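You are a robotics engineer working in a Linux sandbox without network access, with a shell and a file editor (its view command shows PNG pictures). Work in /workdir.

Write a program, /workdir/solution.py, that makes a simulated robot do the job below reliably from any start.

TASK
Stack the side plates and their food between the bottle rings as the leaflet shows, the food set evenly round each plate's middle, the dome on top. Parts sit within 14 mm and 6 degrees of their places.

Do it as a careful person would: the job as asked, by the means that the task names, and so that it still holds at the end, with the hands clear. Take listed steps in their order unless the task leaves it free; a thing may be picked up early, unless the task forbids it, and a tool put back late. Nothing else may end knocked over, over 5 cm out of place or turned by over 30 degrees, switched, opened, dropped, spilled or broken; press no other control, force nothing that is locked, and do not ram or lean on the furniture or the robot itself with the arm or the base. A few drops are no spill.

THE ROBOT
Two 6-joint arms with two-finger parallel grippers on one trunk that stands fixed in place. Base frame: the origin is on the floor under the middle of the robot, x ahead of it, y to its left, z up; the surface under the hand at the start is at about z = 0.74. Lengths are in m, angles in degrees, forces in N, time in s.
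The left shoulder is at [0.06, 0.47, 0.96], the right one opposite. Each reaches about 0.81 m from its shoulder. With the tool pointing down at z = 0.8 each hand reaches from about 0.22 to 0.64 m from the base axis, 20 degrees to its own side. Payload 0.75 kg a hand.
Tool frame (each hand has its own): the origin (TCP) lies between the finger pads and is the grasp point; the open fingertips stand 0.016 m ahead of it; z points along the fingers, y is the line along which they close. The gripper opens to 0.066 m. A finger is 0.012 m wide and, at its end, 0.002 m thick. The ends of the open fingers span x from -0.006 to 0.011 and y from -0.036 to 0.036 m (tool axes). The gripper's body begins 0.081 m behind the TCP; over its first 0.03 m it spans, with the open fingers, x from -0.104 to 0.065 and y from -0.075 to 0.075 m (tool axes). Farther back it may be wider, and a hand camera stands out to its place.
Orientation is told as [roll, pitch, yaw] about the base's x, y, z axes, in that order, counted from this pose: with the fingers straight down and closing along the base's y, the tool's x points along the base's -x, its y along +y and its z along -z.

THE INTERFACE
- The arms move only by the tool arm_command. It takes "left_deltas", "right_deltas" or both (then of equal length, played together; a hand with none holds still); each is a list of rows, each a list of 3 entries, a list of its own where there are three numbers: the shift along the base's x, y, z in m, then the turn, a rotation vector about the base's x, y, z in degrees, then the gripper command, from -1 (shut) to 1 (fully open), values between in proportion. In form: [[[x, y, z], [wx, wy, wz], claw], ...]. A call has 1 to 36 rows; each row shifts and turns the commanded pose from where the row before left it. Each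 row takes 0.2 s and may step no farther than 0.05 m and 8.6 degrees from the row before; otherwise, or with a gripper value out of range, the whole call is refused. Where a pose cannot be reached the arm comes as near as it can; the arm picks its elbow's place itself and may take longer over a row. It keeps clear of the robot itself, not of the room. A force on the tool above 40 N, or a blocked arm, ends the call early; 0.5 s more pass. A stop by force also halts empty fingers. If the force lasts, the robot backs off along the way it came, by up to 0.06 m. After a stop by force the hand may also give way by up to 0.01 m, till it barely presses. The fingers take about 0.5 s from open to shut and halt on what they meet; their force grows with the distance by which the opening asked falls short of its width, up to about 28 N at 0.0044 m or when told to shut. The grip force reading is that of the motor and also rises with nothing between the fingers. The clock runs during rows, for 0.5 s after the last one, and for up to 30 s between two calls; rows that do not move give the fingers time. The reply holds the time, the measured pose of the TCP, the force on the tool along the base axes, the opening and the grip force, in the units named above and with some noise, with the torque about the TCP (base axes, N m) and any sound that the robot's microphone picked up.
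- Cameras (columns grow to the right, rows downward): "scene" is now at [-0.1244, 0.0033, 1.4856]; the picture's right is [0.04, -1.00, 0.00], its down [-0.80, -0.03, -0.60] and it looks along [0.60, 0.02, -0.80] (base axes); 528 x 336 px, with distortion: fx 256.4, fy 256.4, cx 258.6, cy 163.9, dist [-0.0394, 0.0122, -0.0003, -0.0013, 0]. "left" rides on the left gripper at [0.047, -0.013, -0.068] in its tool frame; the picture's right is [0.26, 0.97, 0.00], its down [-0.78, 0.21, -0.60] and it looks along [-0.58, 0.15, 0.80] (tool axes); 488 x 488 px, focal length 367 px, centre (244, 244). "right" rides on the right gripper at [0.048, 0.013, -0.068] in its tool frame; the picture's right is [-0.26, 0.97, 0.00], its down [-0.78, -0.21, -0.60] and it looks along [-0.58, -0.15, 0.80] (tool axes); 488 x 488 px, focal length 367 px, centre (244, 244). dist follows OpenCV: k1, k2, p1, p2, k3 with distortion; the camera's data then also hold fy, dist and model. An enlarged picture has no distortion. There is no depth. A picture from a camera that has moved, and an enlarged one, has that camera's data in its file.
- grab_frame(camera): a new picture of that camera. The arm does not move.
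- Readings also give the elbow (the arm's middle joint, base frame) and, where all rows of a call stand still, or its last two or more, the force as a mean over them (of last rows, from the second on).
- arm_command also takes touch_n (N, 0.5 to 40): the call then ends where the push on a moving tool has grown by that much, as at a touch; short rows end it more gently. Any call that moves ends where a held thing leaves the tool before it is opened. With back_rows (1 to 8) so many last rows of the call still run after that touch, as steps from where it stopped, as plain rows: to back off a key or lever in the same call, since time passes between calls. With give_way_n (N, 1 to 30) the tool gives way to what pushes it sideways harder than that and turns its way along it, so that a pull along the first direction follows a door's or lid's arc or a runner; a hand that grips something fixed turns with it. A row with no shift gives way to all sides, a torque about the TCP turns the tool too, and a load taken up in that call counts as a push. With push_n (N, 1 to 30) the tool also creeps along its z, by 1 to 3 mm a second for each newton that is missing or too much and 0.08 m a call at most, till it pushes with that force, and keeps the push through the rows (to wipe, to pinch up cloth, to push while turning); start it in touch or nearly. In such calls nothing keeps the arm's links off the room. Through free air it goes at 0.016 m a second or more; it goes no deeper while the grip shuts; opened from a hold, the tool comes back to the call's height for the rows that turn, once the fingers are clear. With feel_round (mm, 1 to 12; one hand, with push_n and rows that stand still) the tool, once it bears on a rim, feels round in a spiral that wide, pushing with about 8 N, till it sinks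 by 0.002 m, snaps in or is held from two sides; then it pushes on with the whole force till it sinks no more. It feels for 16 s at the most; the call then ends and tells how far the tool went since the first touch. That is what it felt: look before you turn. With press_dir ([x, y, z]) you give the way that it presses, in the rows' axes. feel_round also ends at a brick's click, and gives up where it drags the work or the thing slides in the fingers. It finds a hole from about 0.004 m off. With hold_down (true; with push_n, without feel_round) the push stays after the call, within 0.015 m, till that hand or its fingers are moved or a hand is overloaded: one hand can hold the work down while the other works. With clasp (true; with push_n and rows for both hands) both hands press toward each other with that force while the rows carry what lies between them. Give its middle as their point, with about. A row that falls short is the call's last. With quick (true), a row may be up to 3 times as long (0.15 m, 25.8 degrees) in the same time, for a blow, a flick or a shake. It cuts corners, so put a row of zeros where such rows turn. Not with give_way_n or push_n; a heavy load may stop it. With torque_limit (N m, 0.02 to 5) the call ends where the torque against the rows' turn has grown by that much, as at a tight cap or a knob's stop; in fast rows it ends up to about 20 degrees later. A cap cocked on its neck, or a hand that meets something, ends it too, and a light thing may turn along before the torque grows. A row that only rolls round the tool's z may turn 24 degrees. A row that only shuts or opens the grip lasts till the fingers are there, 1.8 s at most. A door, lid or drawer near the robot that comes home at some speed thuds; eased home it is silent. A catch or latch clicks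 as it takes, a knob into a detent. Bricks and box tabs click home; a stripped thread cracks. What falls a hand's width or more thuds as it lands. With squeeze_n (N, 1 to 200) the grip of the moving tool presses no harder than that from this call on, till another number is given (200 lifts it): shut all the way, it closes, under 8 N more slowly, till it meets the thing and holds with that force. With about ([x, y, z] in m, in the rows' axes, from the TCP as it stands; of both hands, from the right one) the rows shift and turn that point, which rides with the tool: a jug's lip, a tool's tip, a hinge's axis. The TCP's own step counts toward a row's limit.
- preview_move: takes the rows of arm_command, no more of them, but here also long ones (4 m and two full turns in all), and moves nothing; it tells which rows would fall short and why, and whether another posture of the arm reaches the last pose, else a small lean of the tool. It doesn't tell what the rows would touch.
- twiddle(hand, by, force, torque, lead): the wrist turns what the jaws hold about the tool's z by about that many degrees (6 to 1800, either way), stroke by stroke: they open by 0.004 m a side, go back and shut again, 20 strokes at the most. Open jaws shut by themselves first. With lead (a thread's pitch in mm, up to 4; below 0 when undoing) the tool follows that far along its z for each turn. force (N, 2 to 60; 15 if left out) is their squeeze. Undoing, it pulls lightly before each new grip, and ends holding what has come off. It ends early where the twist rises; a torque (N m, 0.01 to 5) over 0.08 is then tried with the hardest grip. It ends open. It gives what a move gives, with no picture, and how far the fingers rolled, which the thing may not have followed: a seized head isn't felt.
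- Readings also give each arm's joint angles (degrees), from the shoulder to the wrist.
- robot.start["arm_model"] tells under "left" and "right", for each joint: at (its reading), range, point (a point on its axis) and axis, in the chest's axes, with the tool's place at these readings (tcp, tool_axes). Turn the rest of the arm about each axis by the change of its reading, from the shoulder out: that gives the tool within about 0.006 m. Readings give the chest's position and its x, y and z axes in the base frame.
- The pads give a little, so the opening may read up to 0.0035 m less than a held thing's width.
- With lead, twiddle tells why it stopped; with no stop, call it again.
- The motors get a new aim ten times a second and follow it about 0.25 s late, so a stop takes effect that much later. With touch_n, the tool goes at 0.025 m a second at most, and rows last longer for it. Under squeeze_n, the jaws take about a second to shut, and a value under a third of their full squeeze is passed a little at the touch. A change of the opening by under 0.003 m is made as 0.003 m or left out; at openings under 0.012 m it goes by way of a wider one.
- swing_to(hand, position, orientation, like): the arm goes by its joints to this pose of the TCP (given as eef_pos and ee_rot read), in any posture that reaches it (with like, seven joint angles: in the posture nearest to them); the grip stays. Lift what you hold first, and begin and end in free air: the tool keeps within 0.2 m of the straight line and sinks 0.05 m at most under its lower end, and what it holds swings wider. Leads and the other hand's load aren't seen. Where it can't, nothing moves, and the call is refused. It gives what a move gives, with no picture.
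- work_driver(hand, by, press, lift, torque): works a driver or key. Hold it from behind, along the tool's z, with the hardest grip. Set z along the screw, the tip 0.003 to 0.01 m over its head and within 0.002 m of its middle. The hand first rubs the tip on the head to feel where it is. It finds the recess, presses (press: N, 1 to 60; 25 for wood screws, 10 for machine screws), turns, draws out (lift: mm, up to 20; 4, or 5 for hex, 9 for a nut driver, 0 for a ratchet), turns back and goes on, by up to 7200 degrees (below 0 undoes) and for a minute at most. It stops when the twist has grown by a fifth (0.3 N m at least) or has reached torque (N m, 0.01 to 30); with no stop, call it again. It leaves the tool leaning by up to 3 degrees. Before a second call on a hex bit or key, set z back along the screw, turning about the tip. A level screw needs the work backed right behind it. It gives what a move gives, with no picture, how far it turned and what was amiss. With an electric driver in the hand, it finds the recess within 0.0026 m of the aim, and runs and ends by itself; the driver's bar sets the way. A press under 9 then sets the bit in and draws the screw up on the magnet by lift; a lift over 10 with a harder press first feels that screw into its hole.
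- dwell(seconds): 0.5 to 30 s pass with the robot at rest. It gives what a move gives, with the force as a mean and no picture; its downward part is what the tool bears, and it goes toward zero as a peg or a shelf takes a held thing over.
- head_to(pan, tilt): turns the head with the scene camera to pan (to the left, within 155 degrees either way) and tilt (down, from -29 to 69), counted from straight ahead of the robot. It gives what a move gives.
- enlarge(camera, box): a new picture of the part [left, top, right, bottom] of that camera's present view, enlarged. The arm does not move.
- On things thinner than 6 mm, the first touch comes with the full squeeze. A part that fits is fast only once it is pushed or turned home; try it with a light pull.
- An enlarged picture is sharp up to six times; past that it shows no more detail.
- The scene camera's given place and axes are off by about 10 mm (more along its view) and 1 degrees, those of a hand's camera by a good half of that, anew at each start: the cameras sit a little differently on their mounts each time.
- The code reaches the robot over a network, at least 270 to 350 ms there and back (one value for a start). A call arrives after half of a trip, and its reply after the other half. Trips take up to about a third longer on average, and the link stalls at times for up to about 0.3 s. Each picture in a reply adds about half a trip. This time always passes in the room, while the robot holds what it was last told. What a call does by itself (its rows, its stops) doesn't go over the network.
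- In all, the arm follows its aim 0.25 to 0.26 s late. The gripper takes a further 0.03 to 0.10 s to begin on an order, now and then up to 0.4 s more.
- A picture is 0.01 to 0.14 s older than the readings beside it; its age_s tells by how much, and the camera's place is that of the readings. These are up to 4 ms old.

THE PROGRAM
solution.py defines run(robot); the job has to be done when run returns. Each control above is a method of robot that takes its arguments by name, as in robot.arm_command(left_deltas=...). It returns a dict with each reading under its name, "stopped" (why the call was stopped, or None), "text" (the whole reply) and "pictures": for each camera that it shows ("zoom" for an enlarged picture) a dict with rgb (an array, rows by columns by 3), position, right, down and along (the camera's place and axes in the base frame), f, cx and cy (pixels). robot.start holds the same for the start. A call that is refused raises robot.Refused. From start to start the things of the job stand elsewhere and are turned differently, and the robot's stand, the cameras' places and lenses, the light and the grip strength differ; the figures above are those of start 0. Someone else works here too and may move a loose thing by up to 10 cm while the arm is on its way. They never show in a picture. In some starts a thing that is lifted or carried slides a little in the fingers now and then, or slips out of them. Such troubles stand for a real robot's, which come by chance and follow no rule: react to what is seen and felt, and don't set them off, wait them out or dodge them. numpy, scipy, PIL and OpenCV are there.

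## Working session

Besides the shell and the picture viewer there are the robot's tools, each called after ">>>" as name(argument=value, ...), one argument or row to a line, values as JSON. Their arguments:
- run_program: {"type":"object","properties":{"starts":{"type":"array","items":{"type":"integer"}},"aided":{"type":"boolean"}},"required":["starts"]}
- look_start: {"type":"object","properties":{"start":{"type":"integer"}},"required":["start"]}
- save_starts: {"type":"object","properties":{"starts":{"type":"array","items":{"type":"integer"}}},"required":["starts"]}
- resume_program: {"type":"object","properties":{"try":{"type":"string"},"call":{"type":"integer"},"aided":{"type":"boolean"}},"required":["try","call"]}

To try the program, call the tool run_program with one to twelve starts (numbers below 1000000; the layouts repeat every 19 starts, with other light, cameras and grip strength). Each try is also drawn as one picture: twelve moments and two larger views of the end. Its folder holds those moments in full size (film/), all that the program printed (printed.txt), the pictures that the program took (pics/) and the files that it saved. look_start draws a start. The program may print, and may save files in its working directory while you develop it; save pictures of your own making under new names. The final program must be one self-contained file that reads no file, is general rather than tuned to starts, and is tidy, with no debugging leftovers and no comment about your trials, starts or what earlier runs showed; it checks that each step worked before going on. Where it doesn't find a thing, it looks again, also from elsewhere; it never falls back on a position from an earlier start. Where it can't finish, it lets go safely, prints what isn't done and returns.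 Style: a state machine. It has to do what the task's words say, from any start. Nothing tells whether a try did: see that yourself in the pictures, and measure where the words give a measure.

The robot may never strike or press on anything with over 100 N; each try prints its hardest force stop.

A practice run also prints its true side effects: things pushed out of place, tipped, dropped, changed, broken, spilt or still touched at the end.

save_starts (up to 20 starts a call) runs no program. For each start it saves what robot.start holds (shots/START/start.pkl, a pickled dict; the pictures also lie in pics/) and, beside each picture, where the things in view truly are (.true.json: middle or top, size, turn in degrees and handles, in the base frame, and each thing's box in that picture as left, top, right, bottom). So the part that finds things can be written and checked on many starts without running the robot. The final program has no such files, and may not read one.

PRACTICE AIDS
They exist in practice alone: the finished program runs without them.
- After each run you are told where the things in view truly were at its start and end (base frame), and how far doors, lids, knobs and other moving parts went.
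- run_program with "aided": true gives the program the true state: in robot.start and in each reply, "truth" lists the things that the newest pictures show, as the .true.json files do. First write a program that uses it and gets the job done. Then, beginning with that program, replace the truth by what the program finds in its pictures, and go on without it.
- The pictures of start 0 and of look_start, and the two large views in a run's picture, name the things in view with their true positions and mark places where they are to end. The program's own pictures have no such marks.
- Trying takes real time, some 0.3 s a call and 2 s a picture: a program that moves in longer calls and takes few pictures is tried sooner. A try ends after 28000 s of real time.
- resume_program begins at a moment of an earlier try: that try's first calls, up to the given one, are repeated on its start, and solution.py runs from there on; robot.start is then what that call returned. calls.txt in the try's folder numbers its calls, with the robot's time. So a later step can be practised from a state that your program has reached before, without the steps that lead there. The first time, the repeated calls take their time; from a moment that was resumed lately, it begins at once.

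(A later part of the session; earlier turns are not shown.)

```bash
cd /workdir && cat src/p8*.py
```

```text
# ---------------------------------------------------------------- planning grasps

PAD = np.array([2.6, 0, 7.7]) * MM
LEANS = (0, 12, -12, 23, -23, 33, -33)
PICK_SPARES = {16 * MM: 0.0, 10 * MM: 1.0, 6 * MM: 3.0}
RELEASE_SPARES = {12 * MM: 0.0, 8 * MM: 0.3, 5 * MM: 1.0}
HOVER = 0.05
RELAY_COST = 2.5
PLATE_WALL = 3.8 * MM
DROOP = 2.7 * DEG / MM
SEATED = np.r_[0.4 * MM, 0.3 * MM, 0.3 * MM, 0.2 * DEG, 0.5 * DEG, 0.4 * DEG]
PINCHED = np.r_[1 * MM, 0.3 * MM, 1.5 * MM, 1.5 * DEG, 1.5 * DEG, 0.6 * DEG]
SLIDING = np.r_[2 * MM, 0.3 * MM, 2 * MM, 0.2 * DEG, 4 * DEG, 0.6 * DEG]


def holds_for(grips, leans=LEANS):
    """The tool's pose, the width and the cost for each of these grips at each lean.

    A grip is (fingertips' middle in mm, yaw of the closing line from y, roll, width in mm, cost).
    """
    holds = []
    for (tips, yaw, roll, width, cost), lean in itertools.product(grips, np.array(leans) * DEG):
        upright = pose(np.array(tips) * MM, rotation(yaw * DEG * Z) @ DOWN) @ turn(roll * DEG * X)
        pad = backed(upright, 8 * MM * np.cos(lean) + 6 * MM * abs(np.sin(lean))) @ turn(lean * Y)
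        holds += [(pad @ turn(flip * Z) @ pose(-PAD), width * MM, cost + (lean / (30 * DEG)) ** 2)
                  for flip in (0, np.pi)]
    return holds


@dataclass
class Handling:
    """How a kind of thing is held, and by what `turns` and `rolls` its pose may differ."""
    holds: list
    squeeze: float
    pace: float
    turns: int
    rolls: tuple = (0,)

    def __post_init__(self):
        self.tools, self.widths, self.costs = map(np.array, zip(*self.holds))
        alike = list(itertools.product(np.arange(self.turns) * 2 * np.pi / self.turns,
                                       np.array(self.rolls) * DEG))
        self.alike = np.array([turn(yaw * Z) @ turn(roll * X) for yaw, roll in alike])
        self.alike_costs = np.array([(roll / (30 * DEG)) ** 2 for _, roll in alike])


HANDLING = {
    **dict.fromkeys(PLATES, Handling(
        holds_for([((0, 87.2, -4.2), 0, 25, 3.8, 0), ((0, 88.5, -1.5), 0, 25, 3.8, 3)], (0,)),
        200, STEADY, 36)),
    RING: Handling(holds_for([((0, 64.3, 6), 0, 0, 2, 0)]), 200, BRISK, 4),
    DOME: Handling(holds_for([((0, 0, 37), yaw, 0, 41, 0) for yaw in range(0, 90, 15)]),
                   14, STEADY, 4),
    APPLE: Handling(holds_for([((0, -0.5, -10), 0, 6, 28, 0), ((0, 0, -6), 0, 10, 27, 2.5),
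                               ((0, -5, -11), 90, 0, 56, 4), ((0, 0.3, -2), 0, 0, 23, 7)]),
                    6, BRISK, 1),
    BROWNIE: Handling(holds_for([((0, 0, z), yaw, 0, width, cost)
                                 for yaw, width in ((90, 45), (0, 34))
                                 for z, cost in ((-6, 0), (0, 1))]), 3.5, BRISK, 2),
    PEPPER: Handling(holds_for([((6, 0, z), 0, 0, 27, cost)
                                for z, cost in ((-6.5, 0), (-2.5, 1.5), (0.5, 4))]),
                     6, BRISK, 1, rolls=(0, 15, -15, 30, -30)),
}


def tipping_axis(thing):
    """The level axis about which a piece has toppled, or along which it lies."""
    topple = topple_of(thing.shape, thing.pose)
    return unit(thing.pose[:3, :3] @ (topple if topple.any() else X) * [1, 1, 0])


def pinches(thing):
    """Level holds on a piece as it lies, wherever its sides stand opposite each other."""
    skin = (thing.skin(2) - thing.centre) / MM
    floor = skin[:, 2].min() + 2
    axis, grips = tipping_axis(thing), []
    for yaw in np.arctan2(axis[1], axis[0]) / DEG + np.arange(0, 180, 15):
        local = skin[skin[:, 2] > floor] @ rotation(yaw * DEG * Z)
        width = np.ptp(local[:, 1])
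        near = local[local[:, 1] < local[:, 1].min() + 1.2, None]
        far = local[local[:, 1] > local[:, 1].max() - 1.2]
        skew = np.linalg.norm((near - far)[..., ::2], axis=-1)
        middle = rotation(yaw * DEG * Z) @ ((near + far) / 2)[skew < skew.min() + 2].mean(0)
        if width < 59 and skew.min() < 0.3 * width:
            for depth in (11, 6):
                tips = np.r_[middle[:2], max(middle[2] - depth, floor)]
                shallow = 0.3 * (11 - middle[2] + tips[2])
                grips.append((tips, yaw, 0, width, 5 + (6 * skew.min() / width) ** 2 + shallow))
    level = inverse(thing.pose) @ pose(thing.centre)
    return [(level @ hold, width, cost)
            for hold, width, cost in holds_for(grips, (0, 20, -20, 36, -36, 48, -48))]


def is_askew(thing):
    return thing.shape in FOOD and tilt(thing.pose) > 10 * DEG


def handling_of(thing):
    handling = HANDLING[thing.shape]
    return replace(handling, holds=handling.holds + pinches(thing)) if is_askew(thing) else handling


@dataclass
class Transfer:
    """One thing's way from where it lies to a goal, in one hand."""
    cost: float
    arm: Arm
    thing: Thing
    start: np.ndarray
    hold: np.ndarray
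    width: float
    opening: float
    goal: np.ndarray
    droop: float = 0.0
    rescues: int = 0

    def is_held(self):
        return 0.6 * self.width - 0.3 * MM < self.arm.opening < self.width + 7 * MM

    def allow_for_droop(self):
        """A plate that sags in the grip pries the fingers open."""
        droop = DROOP * max(self.arm.opening - PLATE_WALL, 0)
        spin = (self.droop - droop) * np.sign(inverse(self.hold)[1, 3]) * X
        self.hold, self.droop = self.hold @ pose(PAD) @ turn(spin) @ pose(-PAD), droop

    def load(self):
        """Points of the held thing in the tool's frame."""
        return apply(inverse(self.hold), self.thing.shape.skin[::3])


def fit_in_hand(shape, tool, hold, squash, views):
    """The pose of a held thing: near that of its hold, unless it has plainly slid in the fingers.

    `squash` is the share of its width that the thing keeps in the grip.
    """
    pad, gripped = tool @ pose(PAD), pose(-PAD) @ inverse(hold)
    squeezed = inverse(gripped) @ np.diag([1, squash, 1, 1]) @ gripped
    if shape in PLATES:
        return fitted(shape, pad @ gripped, views, PINCHED, 7 * MM, pad).pose
    best = fitted(shape, pad @ gripped @ squeezed, views, SEATED, 4 * MM, pad)
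    bar = max(best.score + 0.15, 0.65)
    for along, down, swing in itertools.product((0, -0.008, 0.008), (0, 0.008), (0, -15, 15)):
        if bar < 0.9:
            start = pad @ pose(along * X + down * Z) @ turn(swing * DEG * Y) @ gripped @ squeezed
            fit = fitted(shape, start, views, SLIDING, 5 * MM, pad)
            if fit.score > bar and fit.visible > 0.3:
                best, bar = fit, fit.score
    return best.pose @ inverse(squeezed)


def strain(arm, tools):
    """How awkward each tool pose, and the way off it, is for the arm; infinite out of reach."""
    cost = (np.arccos(np.clip(-tools[:, 2, 2], -1, 1)) / (30 * DEG)) ** 2
    for poses in (tools, raised(tools, 0.04), backed(tools, HOVER)):
        joints = arm.joints_for(poses)
        room = np.minimum(joints - JOINT_LOW, JOINT_HIGH - joints)
        cost += np.where(room > 0, np.exp(-np.abs(room) / (8 * DEG)), np.inf).sum(1)
    for failed in arm.failed_grasps:
        cost += 2 * (np.abs((tools - failed) * [0.1, 0.1, 0.1, 1]).max((1, 2)) < 0.012)
    return cost


def crowding(tools, openings, ground):
    """How closely the hand is hemmed in at each pose and opening; infinite where it collides."""
    hand = apply(tools, np.vstack([HAND_SKIN, HAND_SKIN[::3] - HOVER * Z]))
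    outward = tools[:, None, :3, 1] * openings[:, None, None] / 2
    fingers = np.hstack([apply(tools, FINGER_SKIN * [1, side, 1]) + side * outward
                         for side in (1, -1)])
    cost, near = np.zeros(len(tools)), np.arange(len(tools))
    for margin, price in ((8 * MM, 0.4), (4 * MM, 1.0), (2 * MM, 3.0), (0, np.inf)):
        near = near[(ground.gap(fingers[near], margin) < 0)
                    | (ground.gap(hand[near], 12 * MM + 3 * margin) < 5 * MM)]
        cost[near] += price
    return cost


def rate_holds(arm, handling, frame, ground, spares, so_far):
    """For each hold on a thing at this pose: its least cost, the thing's pose and the opening.

    The cost includes what the hold has cost `so_far`.
    """
    frames, count = frame @ handling.alike, len(handling.holds)
    tools = (frames[:, None] @ handling.tools).reshape(-1, 4, 4)
    cost = strain(arm, tools) + np.add.outer(handling.alike_costs, so_far).ravel()
    cost += 0.1 * np.nan_to_num(np.abs(arm.joints_for(tools) - arm.joints).max(1))
    openings = np.add.outer(list(spares), np.tile(handling.widths, len(frames)))
    openings = np.minimum(openings, FULL_OPENING)
    cost = np.add.outer(list(spares.values()), cost)
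    for row, opening in zip(cost, openings):
        reached = np.isfinite(row)
        row[reached] += crowding(tools[reached], opening[reached], ground)
    cost, openings = cost.reshape(-1, count), openings.reshape(-1, count)
    best, each = cost.argmin(0), np.arange(count)
    return cost[best, each], frames[best % len(frames)], openings[best, each]


class Pickup:
    """The ways in which one arm can take a thing from where it lies."""

    def __init__(self, arm, thing, ground):
        self.arm, self.thing, self.ground = arm, thing, ground
        self.handling = handling_of(thing)
        self.costs, self.starts, self.openings = rate_holds(
            arm, self.handling, thing.pose, ground, PICK_SPARES, self.handling.costs)

    def rate(self, frame, spares, so_far):
        return rate_holds(self.arm, self.handling, frame, self.ground, spares, so_far)[0]

    def spots(self, keep_clear, axes, *others):
        shoulders = [pickup.arm.shoulder for pickup in (self, *others)]
        return free_spots(self.thing.shape, self.ground, keep_clear, shoulders, axes)

    def transfer(self, goal):
        """The best of them for taking it straight to the goal."""
        costs = self.rate(goal, RELEASE_SPARES, self.costs)
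        best = costs.argmin()
        return Transfer(costs[best], self.arm, self.thing, self.starts[best],
                        self.handling.tools[best], self.handling.widths[best],
                        self.openings[best], goal)


def room_on_table(ground):
    """For each cell of the map, how far the bare table reaches round it."""
    bare = (np.abs(ground.grown[0] - TABLE_Z) < MM).astype(np.uint8)
    near_edge = cv2.dilate((ground.grown[0] == FLOOR).astype(np.uint8), np.ones((35, 35), np.uint8))
    return cv2.distanceTransform(bare & (1 - near_edge), cv2.DIST_L2, 5) * CELL


def free_spots(shape, ground, keep_clear, shoulders, axes=np.eye(3)):
    """Poses on the bare table, well away from the points to keep clear, near these shoulders."""
    places = cell_centres()[::4, ::4]
    room = room_on_table(ground)[::4, ::4] - shape.radius
    for point in keep_clear:
        room = np.minimum(room, np.linalg.norm(places - point[:2], axis=-1) - 0.13 - shape.radius)
    cost = 0.7 * np.maximum(0.035 - room, 0) + np.max(
        [np.abs(np.linalg.norm(places - shoulder[:2], axis=-1) - 0.45) for shoulder in shoulders], 0)
    cost[room < 8 * MM] = np.inf
    spots = []
    while len(spots) < 6 and np.isfinite(cost.min()):
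        spots.append(places[np.unravel_index(cost.argmin(), cost.shape)])
        cost[np.linalg.norm(places - spots[-1], axis=-1) < 0.04] = np.inf
    yaws = np.arange(8) * np.pi / 4 if shape in FOOD else turns_of(shape, 30 * DEG)
    return [laid(shape, spot, rotation(yaw * Z) @ axes, TABLE_Z) for spot in spots for yaw in yaws]


def cheapest(plans):
    return min((plan for plan in plans if plan and np.isfinite(plan.cost)),
               key=lambda plan: plan.cost, default=None)


def plan_aside(pickups, keep_clear, axes):
    """The best transfer to a free spot on the table, with these axes at any yaw."""
    return cheapest(pickup.transfer(spot) for pickup in pickups if np.isfinite(pickup.costs.min())
                    for spot in pickup.spots(keep_clear, axes))


def plan_toward(goals, keep_clear, axes):
    """The best first transfer toward a goal: straight, or by way of a free spot on the table.

    `goals` lists the poses that will do for each pickup; `axes` are those at the free spot.
    """
    plans = [pickup.transfer(goal) for pickup in goals for goal in goals[pickup]]
    for second in filter(goals.get, goals):
        ends = np.min([second.rate(goal, RELEASE_SPARES, second.handling.costs + RELAY_COST)
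                       for goal in goals[second]], 0)
        for first in goals:
            if first.costs.min() + ends.min() < min(plan.cost for plan in plans):
                for spot in first.spots(keep_clear, axes, second):
                    plans.append(first.transfer(spot))
                    plans[-1].cost = second.rate(spot, PICK_SPARES, plans[-1].cost + ends).min()
    return cheapest(plans)


def tipped_up(thing):
    """The axes of a toppled piece when it is tipped back so far that it will drop flat."""
    axis, axes = tipping_axis(thing), thing.pose[:3, :3]
    topple = np.arctan2(np.cross(Z, axes[:, 2]) @ axis, axes[2, 2]) % (2 * np.pi)
    rest = 0.3 * np.linalg.norm(topple_of(thing.shape, thing.pose))
    return rotation((rest - topple) * axis) @ axes


def plan_move(arms, thing, goal, ground, keep_clear):
    """The best first transfer of a thing toward its goal; without one it is only set aside."""
    pickups = [Pickup(arm, thing, ground) for arm in arms]
    level, as_it_lies = np.eye(3), thing.pose[:3, :3]
    if is_toppled(thing):
        goals = {pickup: pickup.spots(keep_clear, tipped_up(thing)) for pickup in pickups}
        plan = plan_toward(goals, keep_clear, as_it_lies)
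    elif goal is None:
        plan = plan_aside(pickups, keep_clear, level)
    else:
        plan = plan_toward(dict.fromkeys(pickups, [goal]), keep_clear, level)
    if plan is None and is_askew(thing):
        return plan_aside(pickups, keep_clear, as_it_lies)
    return plan


def choose_site(arms, things, table):
    """Where to build: well within one arm's reach, with room all round, and near the food."""
    places = cell_centres()[::4, ::4]
    others = [thing for thing in things if thing.shape is not NAVY]
    food = np.array([thing.centre[:2] for thing in things if thing.shape in FOOD])
    room = room_on_table(table.bearing(others))[::4, ::4] - NAVY.radius
    wall = cv2.distanceTransform((table.grown[0] < WALL).astype(np.uint8), cv2.DIST_L2, 5)[::4, ::4] * CELL
    to_food = np.linalg.norm(places[..., None, :] - food, axis=-1)
    reach = np.min([np.linalg.norm(places - arm.shoulder[:2], axis=-1) for arm in arms], 0)
    cost = (to_food.mean(-1) + (np.maximum(0.06 - room, 0) / 0.04) ** 2
            + (np.maximum(0.19 - wall, 0) / 0.05) ** 2
            + (np.maximum(0.23 - to_food.min(-1), 0) / 0.05) ** 2
            + (np.maximum(np.abs(reach - 0.44) - 0.04, 0) / 0.05) ** 2)
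    cost[(room < 8 * MM) | (reach > 0.56)] = np.inf
    if not np.isfinite(cost.min()):
        return next(thing.centre[:2] for thing in things if thing.shape is NAVY)
    return places[np.unravel_index(cost.argmin(), cost.shape)]
```

```bash
cd /workdir && cat src/p9*.py
```

```text
# ---------------------------------------------------------------- the job

RING_HEIGHT = 0.06
STOREY = PLATE_FLOOR + RING_HEIGHT
PLACE_TOLERANCE, TURN_TOLERANCE = 14 * MM, 6 * DEG
MOST_MOVES, MOST_TRIES, MOST_INSPECTIONS, MOST_SEARCHES, MOST_MISHAPS = 70, 10, 60, 4, 25
STRAY_REACH = 0.12
DROPS = {0: 0.0, 2 * MM: 2.0, 4 * MM: 5.0, 7 * MM: 9.0}


@dataclass(eq=False)
class Place:
    """A place in the leaflet's stack: `radius` and `bearing` count from its plate's middle."""
    shape: Shape
    storey: int
    radius: float = 0.0
    bearing: float = 0.0
    yaw: float = 0.0
    tries: int = 0
    filled: bool = False

    def goal(self, middle):
        support = TABLE_Z + self.storey * STOREY + PLATE_FLOOR * (self.shape not in PLATES)
        spot = middle[:2] + self.radius * np.array([np.cos(self.bearing), np.sin(self.bearing)])
        return level_pose(self.shape, spot, self.yaw, support)

    def misfit(self, thing, goal):
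        """How far a thing is off this place, as a share of what the task allows."""
        off = distance(thing, Thing(self.shape, goal)) / PLACE_TOLERANCE
        turned = tilt(thing.pose) if self.shape is not PEPPER else 0
        if self.shape.symmetry:
            period = 2 * np.pi / self.shape.symmetry
            turned = np.hypot(turned, wrapped(heading(thing.pose) - self.yaw, period))
        return max(off / (3 if self.shape is NAVY else 1), turned / TURN_TOLERANCE)

    def allowance(self):
        """The misfit that is let pass: little at first, more where setting it right fails."""
        return 0.9 if self.filled else min(0.4 + 0.1 * self.tries, 0.85)


def leaflet():
    def round_the_middle(shape, storey, radius, bearings, yaw):
        return [Place(shape, storey, radius, bearing * DEG, (bearing + yaw) * DEG)
                for bearing in bearings]

    return [Place(NAVY, 0), *round_the_middle(APPLE, 0, 0.030, (330, 90, 210), 90), Place(RING, 0),
            Place(BLUE, 1), *round_the_middle(BROWNIE, 1, 0.023, (0, 180), 90), Place(RING, 1),
            Place(PATTERNED, 2), *round_the_middle(PEPPER, 2, 0.021, (0, 180), -90), Place(DOME, 2)]


class State(enum.Enum):
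    START = enum.auto()
    CALIBRATE = enum.auto()
    SURVEY = enum.auto()
    DECIDE = enum.auto()
    INSPECT = enum.auto()
    SEARCH = enum.auto()
    APPROACH = enum.auto()
    GRIP = enum.auto()
    LIFT = enum.auto()
    CARRY = enum.auto()
    SET_DOWN = enum.auto()
    CHECK = enum.auto()
    RECOVER = enum.auto()
    FINISH = enum.auto()
    DONE = enum.auto()


class Job:
    """The state machine. Each state is the method of its name, and gives the next state."""

    def __init__(self, robot):
        self.body = Body(robot)
        self.scene = Scene()
        self.places = leaflet()
        self.site = None
        self.place = None
        self.move = None
        self.holding = False
        self.moves = self.inspections = self.searches = self.mishaps = 0
        self.trouble = None

    def run(self):
        state = State.START
        while state is not State.DONE:
            try:
                state = getattr(self, state.name.lower())()
            except (Mishap, self.body.robot.Refused) as mishap:
                print(f'{state.name.lower()}: {mishap}')
                self.mishaps += 1
                self.trouble = mishap
                state = State.DONE if state is State.FINISH else State.RECOVER

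    # ---- shared steps

    def ground(self):
        if self.scene.table is None:
            return Ground(trunk_heights()).blanketed()
        return self.scene.ground(self.move.thing if self.holding else None)

    def park(self):
        for arm in self.body.arms:
            rest = pose([0.29, 0.36 * arm.side, 1.16], DOWN)
            if deviation(arm.tool, rest) > 0.04:
                self.body.travel(arm, rest, self.ground().blanketed(),
                                 margins=(0.05, 0.024, 0.012, 0.004))
            if not arm.in_step:
                self.body.take_step(arm)
            if arm.claw < 1:
                self.body.grip(arm, FULL_OPENING)

    def table_view(self):
        tiles = [square_grid(0.25, 0.25, 1.15 * X, 0.9 * Y) + [0.53, y, TABLE_Z]
                 for y in (0.52, -0.52, 0)]
        if self.site is not None:
            tiles.append(circle(0.1, TABLE_Z) + np.r_[self.site, 0])
            tiles[-1][::2, 2] += 2.5 * STOREY
        pictures = [self.body.overview] + [self.body.scene_picture(tile) for tile in tiles]
        return self.body.hide_arms(top_view(pictures, self.body.head), 4)

    def first_look(self):
        """Forgets all, and finds the table and the things anew."""
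        view = self.table_view()
        self.scene = Scene()
        self.scene.table = map_table(view)
        for thing in self.scene.discover(view):
            thing.doubtful = not is_sure(thing) or is_toppled(thing)
        self.scene.table = map_table(view, self.scene.things)
        return view

    def close_views(self, frame):
        """Views of the moved thing at this pose, from its hand's camera and from the head."""
        points = apply(frame, self.move.thing.shape.skin[::9])
        return [self.body.hand_view(self.move.arm), self.body.scene_view(points)]

    def views_from_sides(self, arm, point, count):
        ground = self.ground().blanketed()
        return list(self.body.tour(arm, vantages(arm, point, ground, count), ground))

    def measure_hold(self):
        """Checks that the thing is in the hand, and finds how far it has swung in the fingers."""
        move, shape = self.move, self.move.thing.shape
        views = self.close_views(move.arm.tool @ inverse(move.hold))
        if not move.is_held():
            raise Mishap(f'the {shape.name} is no longer between the fingers')
        if shape in PLATES:
            move.allow_for_droop()
        squash = move.arm.opening + MM / 2 if shape is BROWNIE else move.width
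        move.thing.place(fit_in_hand(shape, move.arm.tool, move.hold, squash / move.width, views))
        before, move.hold = move.hold, inverse(move.thing.pose) @ move.arm.tool
        return np.linalg.norm(twist_between(before, move.hold)[3:])

    def release_plan(self, goal):
        """The cost, tool pose and opening with which the thing, as it is held, is let go there."""
        move, ground, plans = self.move, self.ground(), []
        handling = replace(HANDLING[move.thing.shape], holds=[(move.hold, move.width, 0.0)])
        for drop, price in DROPS.items():
            costs, frames, openings = rate_holds(move.arm, handling, raised(goal, drop), ground,
                                                 RELEASE_SPARES, [price])
            plans.append((costs[0], frames[0] @ move.hold, openings[0]))
        return min(plans, key=lambda plan: plan[0])

    def building_site(self):
        """The lowest plate's middle once it is in use, else the best place for that plate."""
        scene, navy = self.scene, self.scene.of(NAVY)[0]
        if self.places[0].filled and (np.linalg.norm(navy.centre[:2] - self.site) < 0.035
                                      or any(bears(navy, other) for other in scene.besides(navy))):
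            return navy.centre[:2]
        return choose_site(self.body.arms, scene.things, scene.table)

    def next_place(self):
        """The first place that is not filled, its goal pose, and the things that are stacked."""
        stacked, middle = [], self.site
        for _, group in itertools.groupby(self.places, lambda place: (place.shape, place.storey)):
            empty = []
            for place in group:
                goal = place.goal(self.site if place.shape in PLATES else middle)
                fitting = [thing for thing in self.scene.of(place.shape)
                           if place.misfit(thing, goal) < place.allowance()]
                place.filled = bool(fitting)
                stacked += fitting[:1]
                empty += [] if fitting else [(place, goal)]
            if empty:
                return *empty[0], stacked
            if place.shape in PLATES:
                middle = stacked[-1].centre
        return None, None, stacked

    def tasks(self, goal, loose):
        """Lists of (thing, goal) to choose from, the more welcome list first.

        What lies astray on the stack, or is trapped by it, comes first, from the top down.
        """
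        wanted = [thing for thing in loose if thing.shape is self.place.shape]
        strays = [thing for thing in loose
                  if thing.trapped or reach_toward(thing, self.site) < 0.08]
        if not strays or self.place.shape is NAVY:
            return [[(thing, goal) for thing in wanted]]
        tops = {thing: thing.skin()[:, 2].max() for thing in strays}
        upper = [thing for thing in strays if tops[thing] > max(tops.values()) - 0.01]
        room = apply(goal, self.place.shape.skin)
        fitting = [thing for thing in upper if thing in wanted
                   and self.scene.table.bearing(set(strays) - {thing}).gap(room, 0) > 0]
        return [[(thing, goal) for thing in fitting], [(thing, None) for thing in upper]]

    def best_move(self, tasks, without=(), keep_clear=()):
        """The best move of the first list that has one, as if the things `without` were gone."""
        scene, arms, keep_clear = self.scene, self.body.arms, [self.site, *keep_clear]
        for choice in tasks:
            move = cheapest(
                plan_move(arms, thing, goal, scene.ground(thing, *without), keep_clear)
                for thing, goal in choice
                if not any(bears(thing, other) for other in scene.besides(thing, *without)))
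            if move:
                return move
        return None

    def clearing_move(self, tasks, loose, stacked):
        """A move that sets aside a thing, if need be off the stack, that blocks all the tasks."""
        blocked = [thing for thing, _ in tasks[-1]]
        points = [thing.centre for thing in blocked] + [self.site]
        near = sorted((thing for thing in loose if thing not in blocked),
                      key=lambda thing: min(reach_toward(thing, point) for point in points))[:6]
        suspects = near + sorted(stacked, key=lambda thing: -thing.centre[2])
        for count in range(1, len(suspects) + 1):
            if self.best_move(tasks, suspects[:count]):
                for thing in blocked:
                    thing.trapped |= count > len(near)
                culprits = suspects[len(near):count] or suspects[count - 1::-1]
                return self.best_move([[(thing, None)] for thing in culprits], (), points)
        return None

    def give_up(self, trouble):
        self.trouble = trouble
        return State.FINISH

    # ---- states

    def start(self):
        self.park()
        self.body.face_table(0, 48)
        return State.CALIBRATE

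    def calibrate(self):
        """Learns where the cameras and the hands truly are, from the large things on the table."""
        for rig in [self.body.head] + self.body.arms:
            rig.offset[:] = 0
        view = self.first_look()
        landmarks = [thing for thing in self.scene.things
                     if thing.shape in LANDMARKS and is_sure(thing)]
        if len(landmarks) < 3:
            raise Mishap('too few things show on the table')
        for thing in landmarks:
            thing.place(level_pose(thing.shape, thing.centre, heading(thing.pose), TABLE_Z))
        pairs = [(view, thing) for thing in landmarks]
        adjust(pairs, {self.body.head: Head.SPREAD, **dict.fromkeys(landmarks, LEVEL)}, 8 * MM)
        for arm in self.body.arms:
            pairs += calibrate_arm(self.body, arm, landmarks, self.ground())
            self.park()
        adjust_all(self.body, pairs, 1 + 0.1 * self.mishaps)
        self.body.calibrated = True
        self.first_look()
        return State.DECIDE

    def survey(self):
        """With the hands out of the way, checks what is believed and looks for what is missing."""
        self.park()
        view = self.table_view()
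        self.scene.check(view)
        for thing in self.scene.discover(view):
            thing.doubtful = thing.shape is not BOARD
        return State.DECIDE

    def decide(self):
        scene = self.scene
        self.move = None
        if scene.doubtful():
            return State.INSPECT
        if scene.lacking():
            return State.SEARCH
        self.site = self.building_site()
        self.place, goal, stacked = self.next_place()
        if self.place is None:
            return State.FINISH
        if self.moves == MOST_MOVES or self.place.tries == MOST_TRIES:
            return self.give_up(f'the {self.place.shape.name} does not stay in its place')
        loose = scene.besides(*stacked, *scene.of(BOARD))
        tasks = self.tasks(goal, loose)
        self.move = self.best_move(tasks)
        if not self.move:
            for thing, _ in tasks[-1]:
                thing.doubtful = not thing.seen_close
            if scene.doubtful():
                return State.INSPECT
            self.move = self.clearing_move(tasks, loose, stacked)
        if not self.move:
            return self.give_up(f'no hand can bring the {self.place.shape.name} to its place')
        self.moves += 1
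        return State.APPROACH

    def inspect(self):
        """Looks from several sides at a thing that is in doubt, and for it round about."""
        scene = self.scene
        thing = min(scene.doubtful(), key=lambda thing: (thing.shape in FOOD, thing.centre[2]))
        self.inspections += 1
        if self.inspections > MOST_INSPECTIONS:
            return self.give_up(f'the {thing.shape.name} cannot be made out')
        views = [self.body.scene_view(thing.centre + circle(STRAY_REACH + thing.shape.radius, 0))]
        for arm in sorted(self.body.arms, key=lambda arm: -arm.side * thing.centre[1]):
            if len(views) < 3:
                views += self.views_from_sides(arm, thing.centre, 3)
                self.park()
        if thing.seen_close and not enough_shows(thing.shape, scene.shows(thing, views)):
            thing.doubtful = False
        elif not scene.measure(thing, views, STRAY_REACH):
            scene.things.remove(thing)
            scene.mirages.append(thing)
        return State.SURVEY

    def search(self):
        """Looks for what is missing with the hands' cameras, and then again with the head's."""
        scene = self.scene
        self.searches += 1
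        if self.searches > MOST_SEARCHES:
            return self.give_up('not found: ' + ', '.join(shape.name for shape in scene.lacking()))
        scene.mirages.clear()
        for arm in self.body.arms:
            for x, y in itertools.product((0.36, 0.58), (0.1, 0.35, 0.6)):
                point = np.array([x, y * arm.side, TABLE_Z])
                for view in self.views_from_sides(arm, point, 1) if scene.lacking() else []:
                    for thing in scene.discover(view):
                        thing.doubtful = True
                        if not is_sure(thing):
                            scene.things.remove(thing)
            self.park()
        return State.SURVEY

    def approach(self):
        """Hovers over the thing and looks, till it lies where the grasp was planned for."""
        body, scene, arm, thing = self.body, self.scene, self.move.arm, self.move.thing
        for _ in range(4):
            hover = backed(self.move.start @ self.move.hold, HOVER)
            body.travel(arm, hover, scene.ground())
            body.settle(arm, hover, 3 * MM)
            before = thing.pose
            if not scene.measure(thing, self.close_views(before)):
                raise Mishap(f'the {thing.shape.name} is not where it was seen')
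            change = twist_between(before, thing.pose)
            self.move.start = thing.pose @ inverse(before) @ self.move.start
            if np.linalg.norm(change[:3]) < 4 * MM and np.linalg.norm(change[3:]) < 6 * DEG:
                scene.check(self.table_view(), thing)
                if scene.doubtful():
                    self.move = None
                return State.GRIP if self.move else State.SURVEY
            plan = Pickup(arm, thing, scene.ground(thing)).transfer(self.move.goal)
            if not np.isfinite(plan.cost):
                break
            self.move = plan
        raise Mishap(f'there is no sure grasp on the {thing.shape.name}')

    def grip(self):
        body, move, arm = self.body, self.move, self.move.arm
        grasp = move.start @ move.hold
        body.grip(arm, move.opening)
        body.settle(arm, backed(grasp, 0.035), 2 * MM)
        body.descend(arm, grasp)
        move.hold = inverse(move.start) @ arm.tool
        body.grip(arm, 0, squeeze_n=HANDLING[move.thing.shape].squeeze)
        if not move.is_held():
            raise Mishap(f'the fingers did not close on the {move.thing.shape.name}')
        move.width = max(move.width, arm.opening)
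        self.holding = True
        return State.LIFT

    def lift(self):
        arm, shape = self.move.arm, self.move.thing.shape
        self.body.slide(arm, raised(arm.tool, 0.03))
        if self.measure_hold() > (6 + self.mishaps / 2) * DEG and shape in PLATES:
            raise Mishap(f'the {shape.name} hangs loosely in the fingers')
        return State.CARRY

    def carry(self):
        """Brings the thing over its goal, and looks there how it lies in the hand."""
        body, move, arm = self.body, self.move, self.move.arm
        for _ in range(4):
            cost, tool, _ = self.release_plan(move.goal)
            if not np.isfinite(cost):
                break
            hover = raised(tool, 0.035)
            body.travel(arm, hover, self.ground(), move.load(), HANDLING[move.thing.shape].pace)
            body.settle(arm, hover, 2.5 * MM)
            self.measure_hold()
            cost, corrected, _ = self.release_plan(move.goal)
            change = twist_between(tool, corrected)
            if np.isfinite(cost) and np.abs(change / np.r_[[6 * MM] * 3, [5 * DEG] * 3]).max() < 1:
                return State.SET_DOWN
        raise Mishap(f'the {move.thing.shape.name} cannot be set down as it is held')

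    def set_down(self):
        body, move, arm = self.body, self.move, self.move.arm
        _, tool, opening = self.release_plan(move.goal)
        body.settle(arm, raised(tool, 0.028), 2.5 * MM)
        body.descend(arm, raised(tool, 5 * MM))
        body.slide(arm, raised(tool, -0.5 * MM), free=False)
        body.grip(arm, opening)
        self.holding = False
        self.place.tries += move.thing.shape is self.place.shape
        move.thing.place(arm.tool @ inverse(move.hold))
        move.thing.doubtful, move.thing.trapped, move.thing.usual_misfit = True, False, 0.0
        body.slide(arm, backed(arm.tool, HOVER), free=False)
        return State.CHECK

    def check(self):
        """Measures where the thing, and all that lies by it, has come to rest."""
        scene, moved = self.scene, self.move.thing
        self.body.grip(self.move.arm, FULL_OPENING)
        views = self.close_views(moved.pose)
        scene.measure(moved, views)
        for thing in scene.besides(moved, *scene.of(BOARD)):
            if distance(thing, moved) < 0.08 and scene.shows(thing, views[:1]) > 0.8:
                scene.measure(thing, views)
        scene.mirages.clear()
        self.move = None
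        return State.SURVEY

    def recover(self):
        """Gets the hand clear; what it still holds goes down on the nearest free spot."""
        if self.mishaps > MOST_MISHAPS:
            return State.FINISH
        if self.move:
            self.move.arm.failed_grasps.append(self.move.start @ self.move.hold)
        if self.holding and self.move.is_held() and self.move.rescues < 2:
            return self.rescue()
        self.let_go()
        return State.SURVEY if self.body.calibrated else State.START

    def rescue(self):
        move = self.move
        move.rescues += 1
        self.body.slide(move.arm, raised(move.arm.tool, 0.01), free=False)
        self.measure_hold()
        shape, frame, spots = move.thing.shape, move.thing.pose, [move.start]
        for axes in [np.eye(3), frame[:3, :3]] if is_askew(move.thing) else [np.eye(3)]:
            spots += free_spots(shape, self.ground(), [self.site], [move.arm.shoulder], axes)
        move.goal = min(spots, key=lambda spot: self.release_plan(spot)[0]
                        + 10 * np.linalg.norm((spot - frame)[:3, 3]))
        return State.CARRY

    def let_go(self):
        """Opens the hand, as low down as it can be, and draws it back."""
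        move, self.move = self.move, None
        if move is None:
            return
        arm, thing = move.arm, move.thing
        if self.holding:
            self.holding = False
            ground, frame = self.scene.ground(thing), arm.tool @ inverse(move.hold)
            fall = np.clip(ground.gap(apply(frame, thing.shape.skin), 0), 0, frame[2, 3] - TABLE_Z)
            thing.place(raised(frame, -fall))
            thing.doubtful = True
            if move.is_held():
                room = ground.gap(apply(arm.tool, tool_skin(arm.opening)), 2 * MM)
                self.body.slide(arm, raised(arm.tool, -max(min(fall, room) - 3 * MM, 0)), free=False)
        self.body.grip(arm, max(arm.opening, move.width + 12 * MM))
        self.body.slide(arm, backed(arm.tool, HOVER), free=False)

    def finish(self):
        left = [place.shape.name for place in self.places if not place.filled]
        if left:
            print(f'Not done ({self.trouble}). Still to be stacked: {", ".join(left)}.')
        else:
            print('The stack is complete.')
        self.let_go()
        self.park()
        return State.DONE


def run(robot):
    Job(robot).run()
```

```bash
cd /workdir && cat src/dev.py rp.py t_br.py build.sh; ls
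```

```text
# ================================================================ DEV OVERLAY (not part of the program)
import pickle,time as _time,traceback,zlib
np.set_printoptions(precision=1,suppress=True,linewidth=200)
_NAMES={'navy':NAVY,'pale blue':BLUE,'patterned':PATTERNED,'ring':RING,'dome':DOME,'apple':APPLE,'brownie':BROWNIE,'pepper':PEPPER,'board':BOARD}
def _shape(name):
    for k,v in _NAMES.items():
        if k in name: return v
class _Log:
    def __init__(s,r): s.r=r; s.start=r.start; s.Refused=r.Refused; s.replies=[s.strip(r.start,'start',{})]; s.truth=r.start.get('truth') or []; s.last=r.start
    def strip(s,rep,name,kw):
        d={k:v for k,v in rep.items() if k not in('pictures','arm_model')}; d['call']=name; d['kw']=kw
        d['pictures']={c:{k:v for k,v in p.items() if k!='rgb'} for c,p in (rep.get('pictures') or {}).items()}
        return d
    def __getattr__(s,name):
        def f(**kw):
            rep=getattr(s.r,name)(**kw); s.replies.append(s.strip(rep,name,kw))
            for p in (rep.get('pictures') or {}).values(): p['n']=len(s.replies)
            if rep.get('truth'): s.truth=rep['truth']
            if 'time' in rep and 'left_width' in rep: s.last=rep
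            return rep
        return f
def _err(log,t):
    c=[u for u in log.truth if _shape(u['name']) is t.shape]
    if not c: return t.shape.name[:4]+' -'
    u=min(c,key=lambda u:np.linalg.norm(u['centre']-t.centre)); e=(t.centre-u['centre'])/MM
    y=wrapped(heading(t.pose)-u['yaw']*DEG,2*np.pi/t.shape.symmetry)/DEG if t.shape.symmetry else 0
    return '%s(%.0f %.0f %.0f y%.0f t%.0f/%d)'%(t.shape.name[:4],*e,y,tilt(t.pose)/DEG,u['tilt'])
def _snap(j,name,tables):
    b=j.body; T=j.scene.things; m=j.move; tb=j.scene.table
    if tb is not None and id(tb) not in tables: tables[id(tb)]=zlib.compress(tb.grown[0].tobytes()); j.keep.append(tb)
    return copy.deepcopy(dict(state=name,call=len(b.robot.replies),arms=[vars(a) for a in b.arms],head=b.head.offset,calibrated=b.calibrated,
        overview=b.overview and b.overview['n'],things=[(t.shape.name,t.pose) for t in T],flags=[(t.doubtful,t.seen_close,t.usual_misfit,t.trapped) for t in T],place=j.place and j.places.index(j.place),table=tb and id(tb),site=j.site,holding=j.holding,
        places=[(p.tries,p.filled) for p in j.places],truth=b.robot.truth,
        move=m and {**vars(m),'arm':b.arms.index(m.arm),'thing':T.index(m.thing) if m.thing in T else (m.thing.shape.name,m.thing.pose)}))
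def _far(log,j,t):
    def e(t):
        c=[u['centre']-t.centre for u in log.truth if _shape(u['name']) is t.shape]
        return min(c,key=np.linalg.norm) if c else None
    E=[x for x in map(e,j.scene.things) if x is not None]; x=e(t)
    return x is not None and 5*MM<np.linalg.norm(x-np.median(E,axis=0))
DROP={}; DOUBT=0; UNTIL=None; TIP=0
def _inject(j,rng):
    m=j.move; a=m.arm; key=next((k for k in DROP if k in m.thing.shape.name),None)
    if key is None or is_toppled(m.thing) or j.dropped.count(key)>=DROP[key][0] or rng.random()>DROP[key][1]: return
    j.dropped.append(key); c,tool,_=j.release_plan(m.goal)
    path=route(a,raised(tool,.035),j.ground(),np.vstack([tool_skin(a.opening),m.load()])); n=int(rng.uniform(*DROP[key][2])*41)+9
    j.body.follow(a,path[:n],HANDLING[m.thing.shape].pace)
    if m.thing.shape in FOOD and rng.random()<TIP:
        f=a.tool@inverse(m.hold); j.body.slide(a,raised(a.tool,.045),STEADY)
        for ang in (70,60,50):
            ax=f[:3,:3]@(-X if m.thing.shape is APPLE else [X,Y,-X,-Y][rng.integers(4)]); L=line(a.tool,nudged(a.tool,np.r_[0,0,0,ax*ang*DEG])); q=a.joints_for(L)
            if within_limits(q).all() and np.abs(np.diff(q,axis=0)).max()<35*DEG and j.ground().gap(apply(L,tool_skin(.066)),.01).min()>0: j.body.follow(a,L,STEADY); break
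    j.body.grip(a,FULL_OPENING); j.body.slide(a,backed(a.tool,.03)); j.body.grip(a,0)
    raise Mishap('INJECTED drop at %s'%(a.tool[:3,3]*100).round())
import builtins
_SHORT=[]
def print(*a,**k):
    s=' '.join(map(str,a)); open('states.txt','a').write(s+'\n')
    if not s[:3].strip().isdigit(): _SHORT.append(s[:70])
def run(robot):
    log=_Log(robot); j=Job(log); j.keep=[]; j.dropped=[]; j.seen=0; rng=np.random.default_rng(int(robot.start['pictures']['scene']['rgb'].sum())); snaps=[]; tables={}; t0=_time.time()
    def save(): pickle.dump(dict(replies=log.replies,snaps=snaps,tables=tables),open('log.pkl','wb'))
    def wrap(name):
        f=getattr(j,name)
        def g():
            snaps.append(_snap(j,name,tables)); k=len(snaps)-1; n0=len(log.replies); c0=_time.process_time(); m0=j.move
            if name=='inspect': d0=min(j.scene.doubtful(),key=lambda t:(t.shape in FOOD,t.centre[2])); e0=_err(log,d0)
            try:
                if name=='carry': _inject(j,rng)
                if name=='survey' and DOUBT and j.moves>j.seen:
                    j.seen=j.moves
                    for t in j.scene.things:
                        if t.shape is not BOARD and reach_toward(t,j.site)<.08 and rng.random()<DOUBT: t.doubtful=True
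                st=f()
                if name=='decide' and UNTIL and j.place and j.places.index(j.place)>=UNTIL: j.move=None; return State.FINISH
                return st
            finally:
                m=j.move or m0; s='%3d c%-3d %-8s'%(k,n0-1,name)
                if name=='inspect':
                    s+=' %s -> %s s%.2f %s'%(e0,_err(log,d0),d0.score,'' if d0 in j.scene.things else 'REMOVED')
                elif name in('calibrate','survey','search'):
                    s+=' n=%d '%len(j.scene.things)+' '.join('?'*int(t.doubtful)+_err(log,t) for t in j.scene.things if name=='calibrate' and t.shape not in FOOD or t.doubtful or _far(log,j,t))
                    if name=='calibrate':
                        for a in j.body.arms: s+='\n   %s %s'%(a.name,a.offset/np.r_[[DEG]*6,[MM]*3,[DEG]*3,[MM]*3,[DEG]*3])
                        s+='\n   head %s'%(j.body.head.offset/np.r_[[MM]*3,[DEG]*3])
                elif name=='decide':
                    if j.move: s+=' %s %s cost %.1f w%.0f/%.0f to %s'%(m.arm.name,m.thing.shape.name,m.cost,m.width/MM,m.opening/MM,(m.goal[:3,3]*100).round(1))+' tilt %.0f>%.0f'%(tilt(m.start)/DEG,tilt(m.goal)/DEG)
                elif m:
                    s+=' %s open %.1f'%(_err(log,m.thing),m.arm.opening/MM)+(' s%.2f'%m.thing.score if name in('approach','check') else '')
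                    if name in('set_down','check'):
                        s+=' goal-err '+_err(log,Thing(m.thing.shape,m.goal))
                    if name in('grip','set_down','lift','carry'): s+=' F%s'%np.array(log.last[m.arm.name+'_ft_force']).round()
                print(s,'[%.0fs]'%(_time.process_time()-c0),flush=True)
                if name in('survey','calibrate','recover'): save()
        setattr(j,name,g)
    for st in State:
        if st is not State.DONE: wrap(st.name.lower())
    try: j.run()
    except Exception: print(traceback.format_exc()); _SHORT.append(traceback.format_exc()[-300:])
    save(); print('moves',j.moves,'mishaps',j.mishaps,'calls',len(log.replies),'sim',log.last.get('time'),'real %.0f'%(_time.time()-t0))
    builtins.print(' | '.join(_SHORT[-9:]))
"offline replay of a logged state"
from lib import *
import zlib
SH={s.name:s for s in PLATES+FOOD+[RING,DOME,BOARD]}
class Replay:
    class Refused(Exception): pass
    def __init__(s,d):
        s.d=d if '/' in d else glob.glob(f'/workdir/runs/{d}')[0]; L=pickle.load(open(s.d+'/log.pkl','rb')); s.replies,s.snaps,s.tables=L['replies'],L['snaps'],L['tables']; s.i=1; s.start=s.get(0)
    def get(s,i):
        if not hasattr(s,'files'):
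            F=sorted(glob.glob(s.d+'/pics/*.png'),key=lambda f:int(os.path.basename(f).split('_')[0]))[3:]
            s.files=dict(zip([k for k,r in enumerate(s.replies) if k and r['pictures']],F))
        r=dict(s.replies[i]); r['pictures']={c:{**p,'n':i+1,'rgb':cv2.imread(s.files[i] if i else f"{s.d}/pics/000_{c}.png")[...,::-1]} for c,p in r['pictures'].items()}
        if r.get('truth'): s.truth=r['truth']
        return r
    def pic(s,name):
        while s.replies[s.i]['call']!=name:
            if 'left_width' in s.replies[s.i]: s.body.read(s.replies[s.i])
            s.i+=1
        s.i+=1; return s.get(s.i-1)
    def grab_frame(s,**k): return s.pic('grab_frame')
    def enlarge(s,**k): return s.pic('enlarge')
    def arm_command(s,**k):
        if s.i<len(s.replies) and s.replies[s.i]['call'] in('arm_command','head_to','swing_to'): s.i+=1
        return next(r for r in s.replies[:s.i][::-1] if 'left_width' in r)
    head_to=swing_to=arm_command
    def job(s,k):
        n=copy.deepcopy(s.snaps[k]); j=Job(s); b=s.body=j.body; s.i=n['call']; s.truth=n['truth']
        for a,v in zip(b.arms,n['arms']): vars(a).update(v)
        b.head.offset=n['head']; b.calibrated=n['calibrated']
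        if n['overview']: b.overview=s.get(n['overview']-1)['pictures']['zoom']
        T=j.scene.things=[Thing(SH[a],p) for a,p in n['things']]
        for t,f in zip(T,n.get('flags',[])): t.doubtful,t.seen_close,t.usual_misfit,t.trapped=(*f,False)[:4]
        if n.get('place') is not None: j.place=j.places[n['place']]
        if n['table']: j.scene.table=Ground(np.frombuffer(zlib.decompress(s.tables[n['table']]),np.float32).reshape(MAP_SHAPE).clip(trunk_heights()))
        j.site,j.holding=n['site'],n['holding']
        for p,(a,f) in zip(j.places,n['places']): p.tries,p.filled=a,f
        m=n['move']
        if m: j.move=Transfer(**{**{k:v for k,v in m.items() if k in Transfer.__dataclass_fields__},'arm':b.arms[m['arm']],'thing':T[m['thing']] if isinstance(m['thing'],int) else Thing(SH[m['thing'][0]],m['thing'][1])})
        return j
    def err(s,t):
        c=[u for u in s.truth if shape_of(u['name']) is t.shape]
        if not c: return None
        u=min(c,key=lambda u:np.linalg.norm(u['centre']-t.centre))
        return np.r_[(t.centre-u['centre'])/MM,wrapped(heading(t.pose)-u['yaw']*DEG,2*np.pi/t.shape.symmetry)/DEG if t.shape.symmetry else 0,tilt(t.pose)/DEG,u['tilt']].round(1)
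"t_br.py RUN:k : brute-force fit at the true place in the views of an INSPECT state"
from t_iv import *
from scipy.spatial.transform import Rotation as Ro
ims=[];lab=[]
for a in sys.argv[1:]:
    d,k=a.split(':'); k=int(k); R=Replay(d); j,t,V=inspect_views(R,k); sc=j.scene; V=sc.views_of(t,V)
    U=[u for u in R.truth if shape_of(u['name']) is t.shape]; u=max(U,key=lambda u:abs(np.sin(u['tilt']*DEG)))
    off=np.median([R.err(o)[:3] for o in sc.besides(t) if R.err(o) is not None and distance(o,t)<.2],0)*MM; c=np.array(u['centre'])+off
    A=Ro.random(4000,random_state=0).as_matrix(); A=A[np.abs(np.arccos(A[:,2,2])/DEG-u['tilt'])<7]
    S=[sum(sweep(v,[(t.shape,pose(c,ax))],square_grid(.004,.002),.004) for v in V).max() for ax in A]
    f=max([fitted(t.shape,pose(c,A[i]),V,LOOSE,8*MM) for i in np.argsort(S)[-10:]],key=lambda f:f.score)
    print(a,u['tilt'],R.err(f),round(f.score,2),[np.round(agreement([v],f),2) for v in V],'gap',sc.table.bearing(sc.besides(t)).gap(apply(f.pose,t.shape.skin[::3]*[.88,.88,1]),0).round(4),sc.under(t).gap(apply(f.pose,t.shape.skin[::3]*[.88,.88,1]),0).round(4))
    for v in V[:4]: ims.append(crop(v,[f],f,pad=1.8)); lab.append(a)
mont(ims,4,'v/o.png',(400,400),lab)
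#!/bin/bash
cd /workdir; cat src/p*.py > solution.py; [ -n "$1" ] && { cat src/dev.py; echo "$2"; } >> solution.py; python3 -c "compile(open('solution.py').read(),'s','exec')"; wc -l solution.py
a0.txt
a1.txt
build.sh
calfit.py
calreg.py
cases.pkl
e1.py
e2.py
e3.py
e4.py
e5.py
e6.py
e7.py
e8.py
ed.py
exp_trunk.py
explib.py
fing.py
grip.py
kin0.py
leaf.py
lib.py
mk.sh
mkcases.py
mont.py
montage.py
ov.py
pics
pr.sh
rp.py
runs
servo.py
shots
solution.py
src
src_014
src_016
start0
sv.py
t_a.py
t_ac.py
t_ac2.py
t_all.py
t_ap.py
t_ap2.py
t_b.py
t_br.py
t_c5.py
t_c6.py
t_c7.py
t_cal.py
t_cal4.py
t_ck.py
t_ck2.py
t_ck3.py
t_col.py
t_cp.py
t_cp2.py
t_d.py
t_fl.py
t_h2.py
t_hold.py
t_in.py
t_in2.py
t_iv.py
t_m.py
t_mk.py
t_plan.py
t_plan2.py
t_q.py
t_right.py
t_s2.py
t_shape0.py
t_shape1.py
t_shape2.py
t_shape3.py
t_slide.py
t_surv.py
t_sv.py
t_tr.py
t_trunk.py
t_trunk2.py
t_tv.py
t_ws.py
t_x.py
t_z.py
trk.py
tv
v
```

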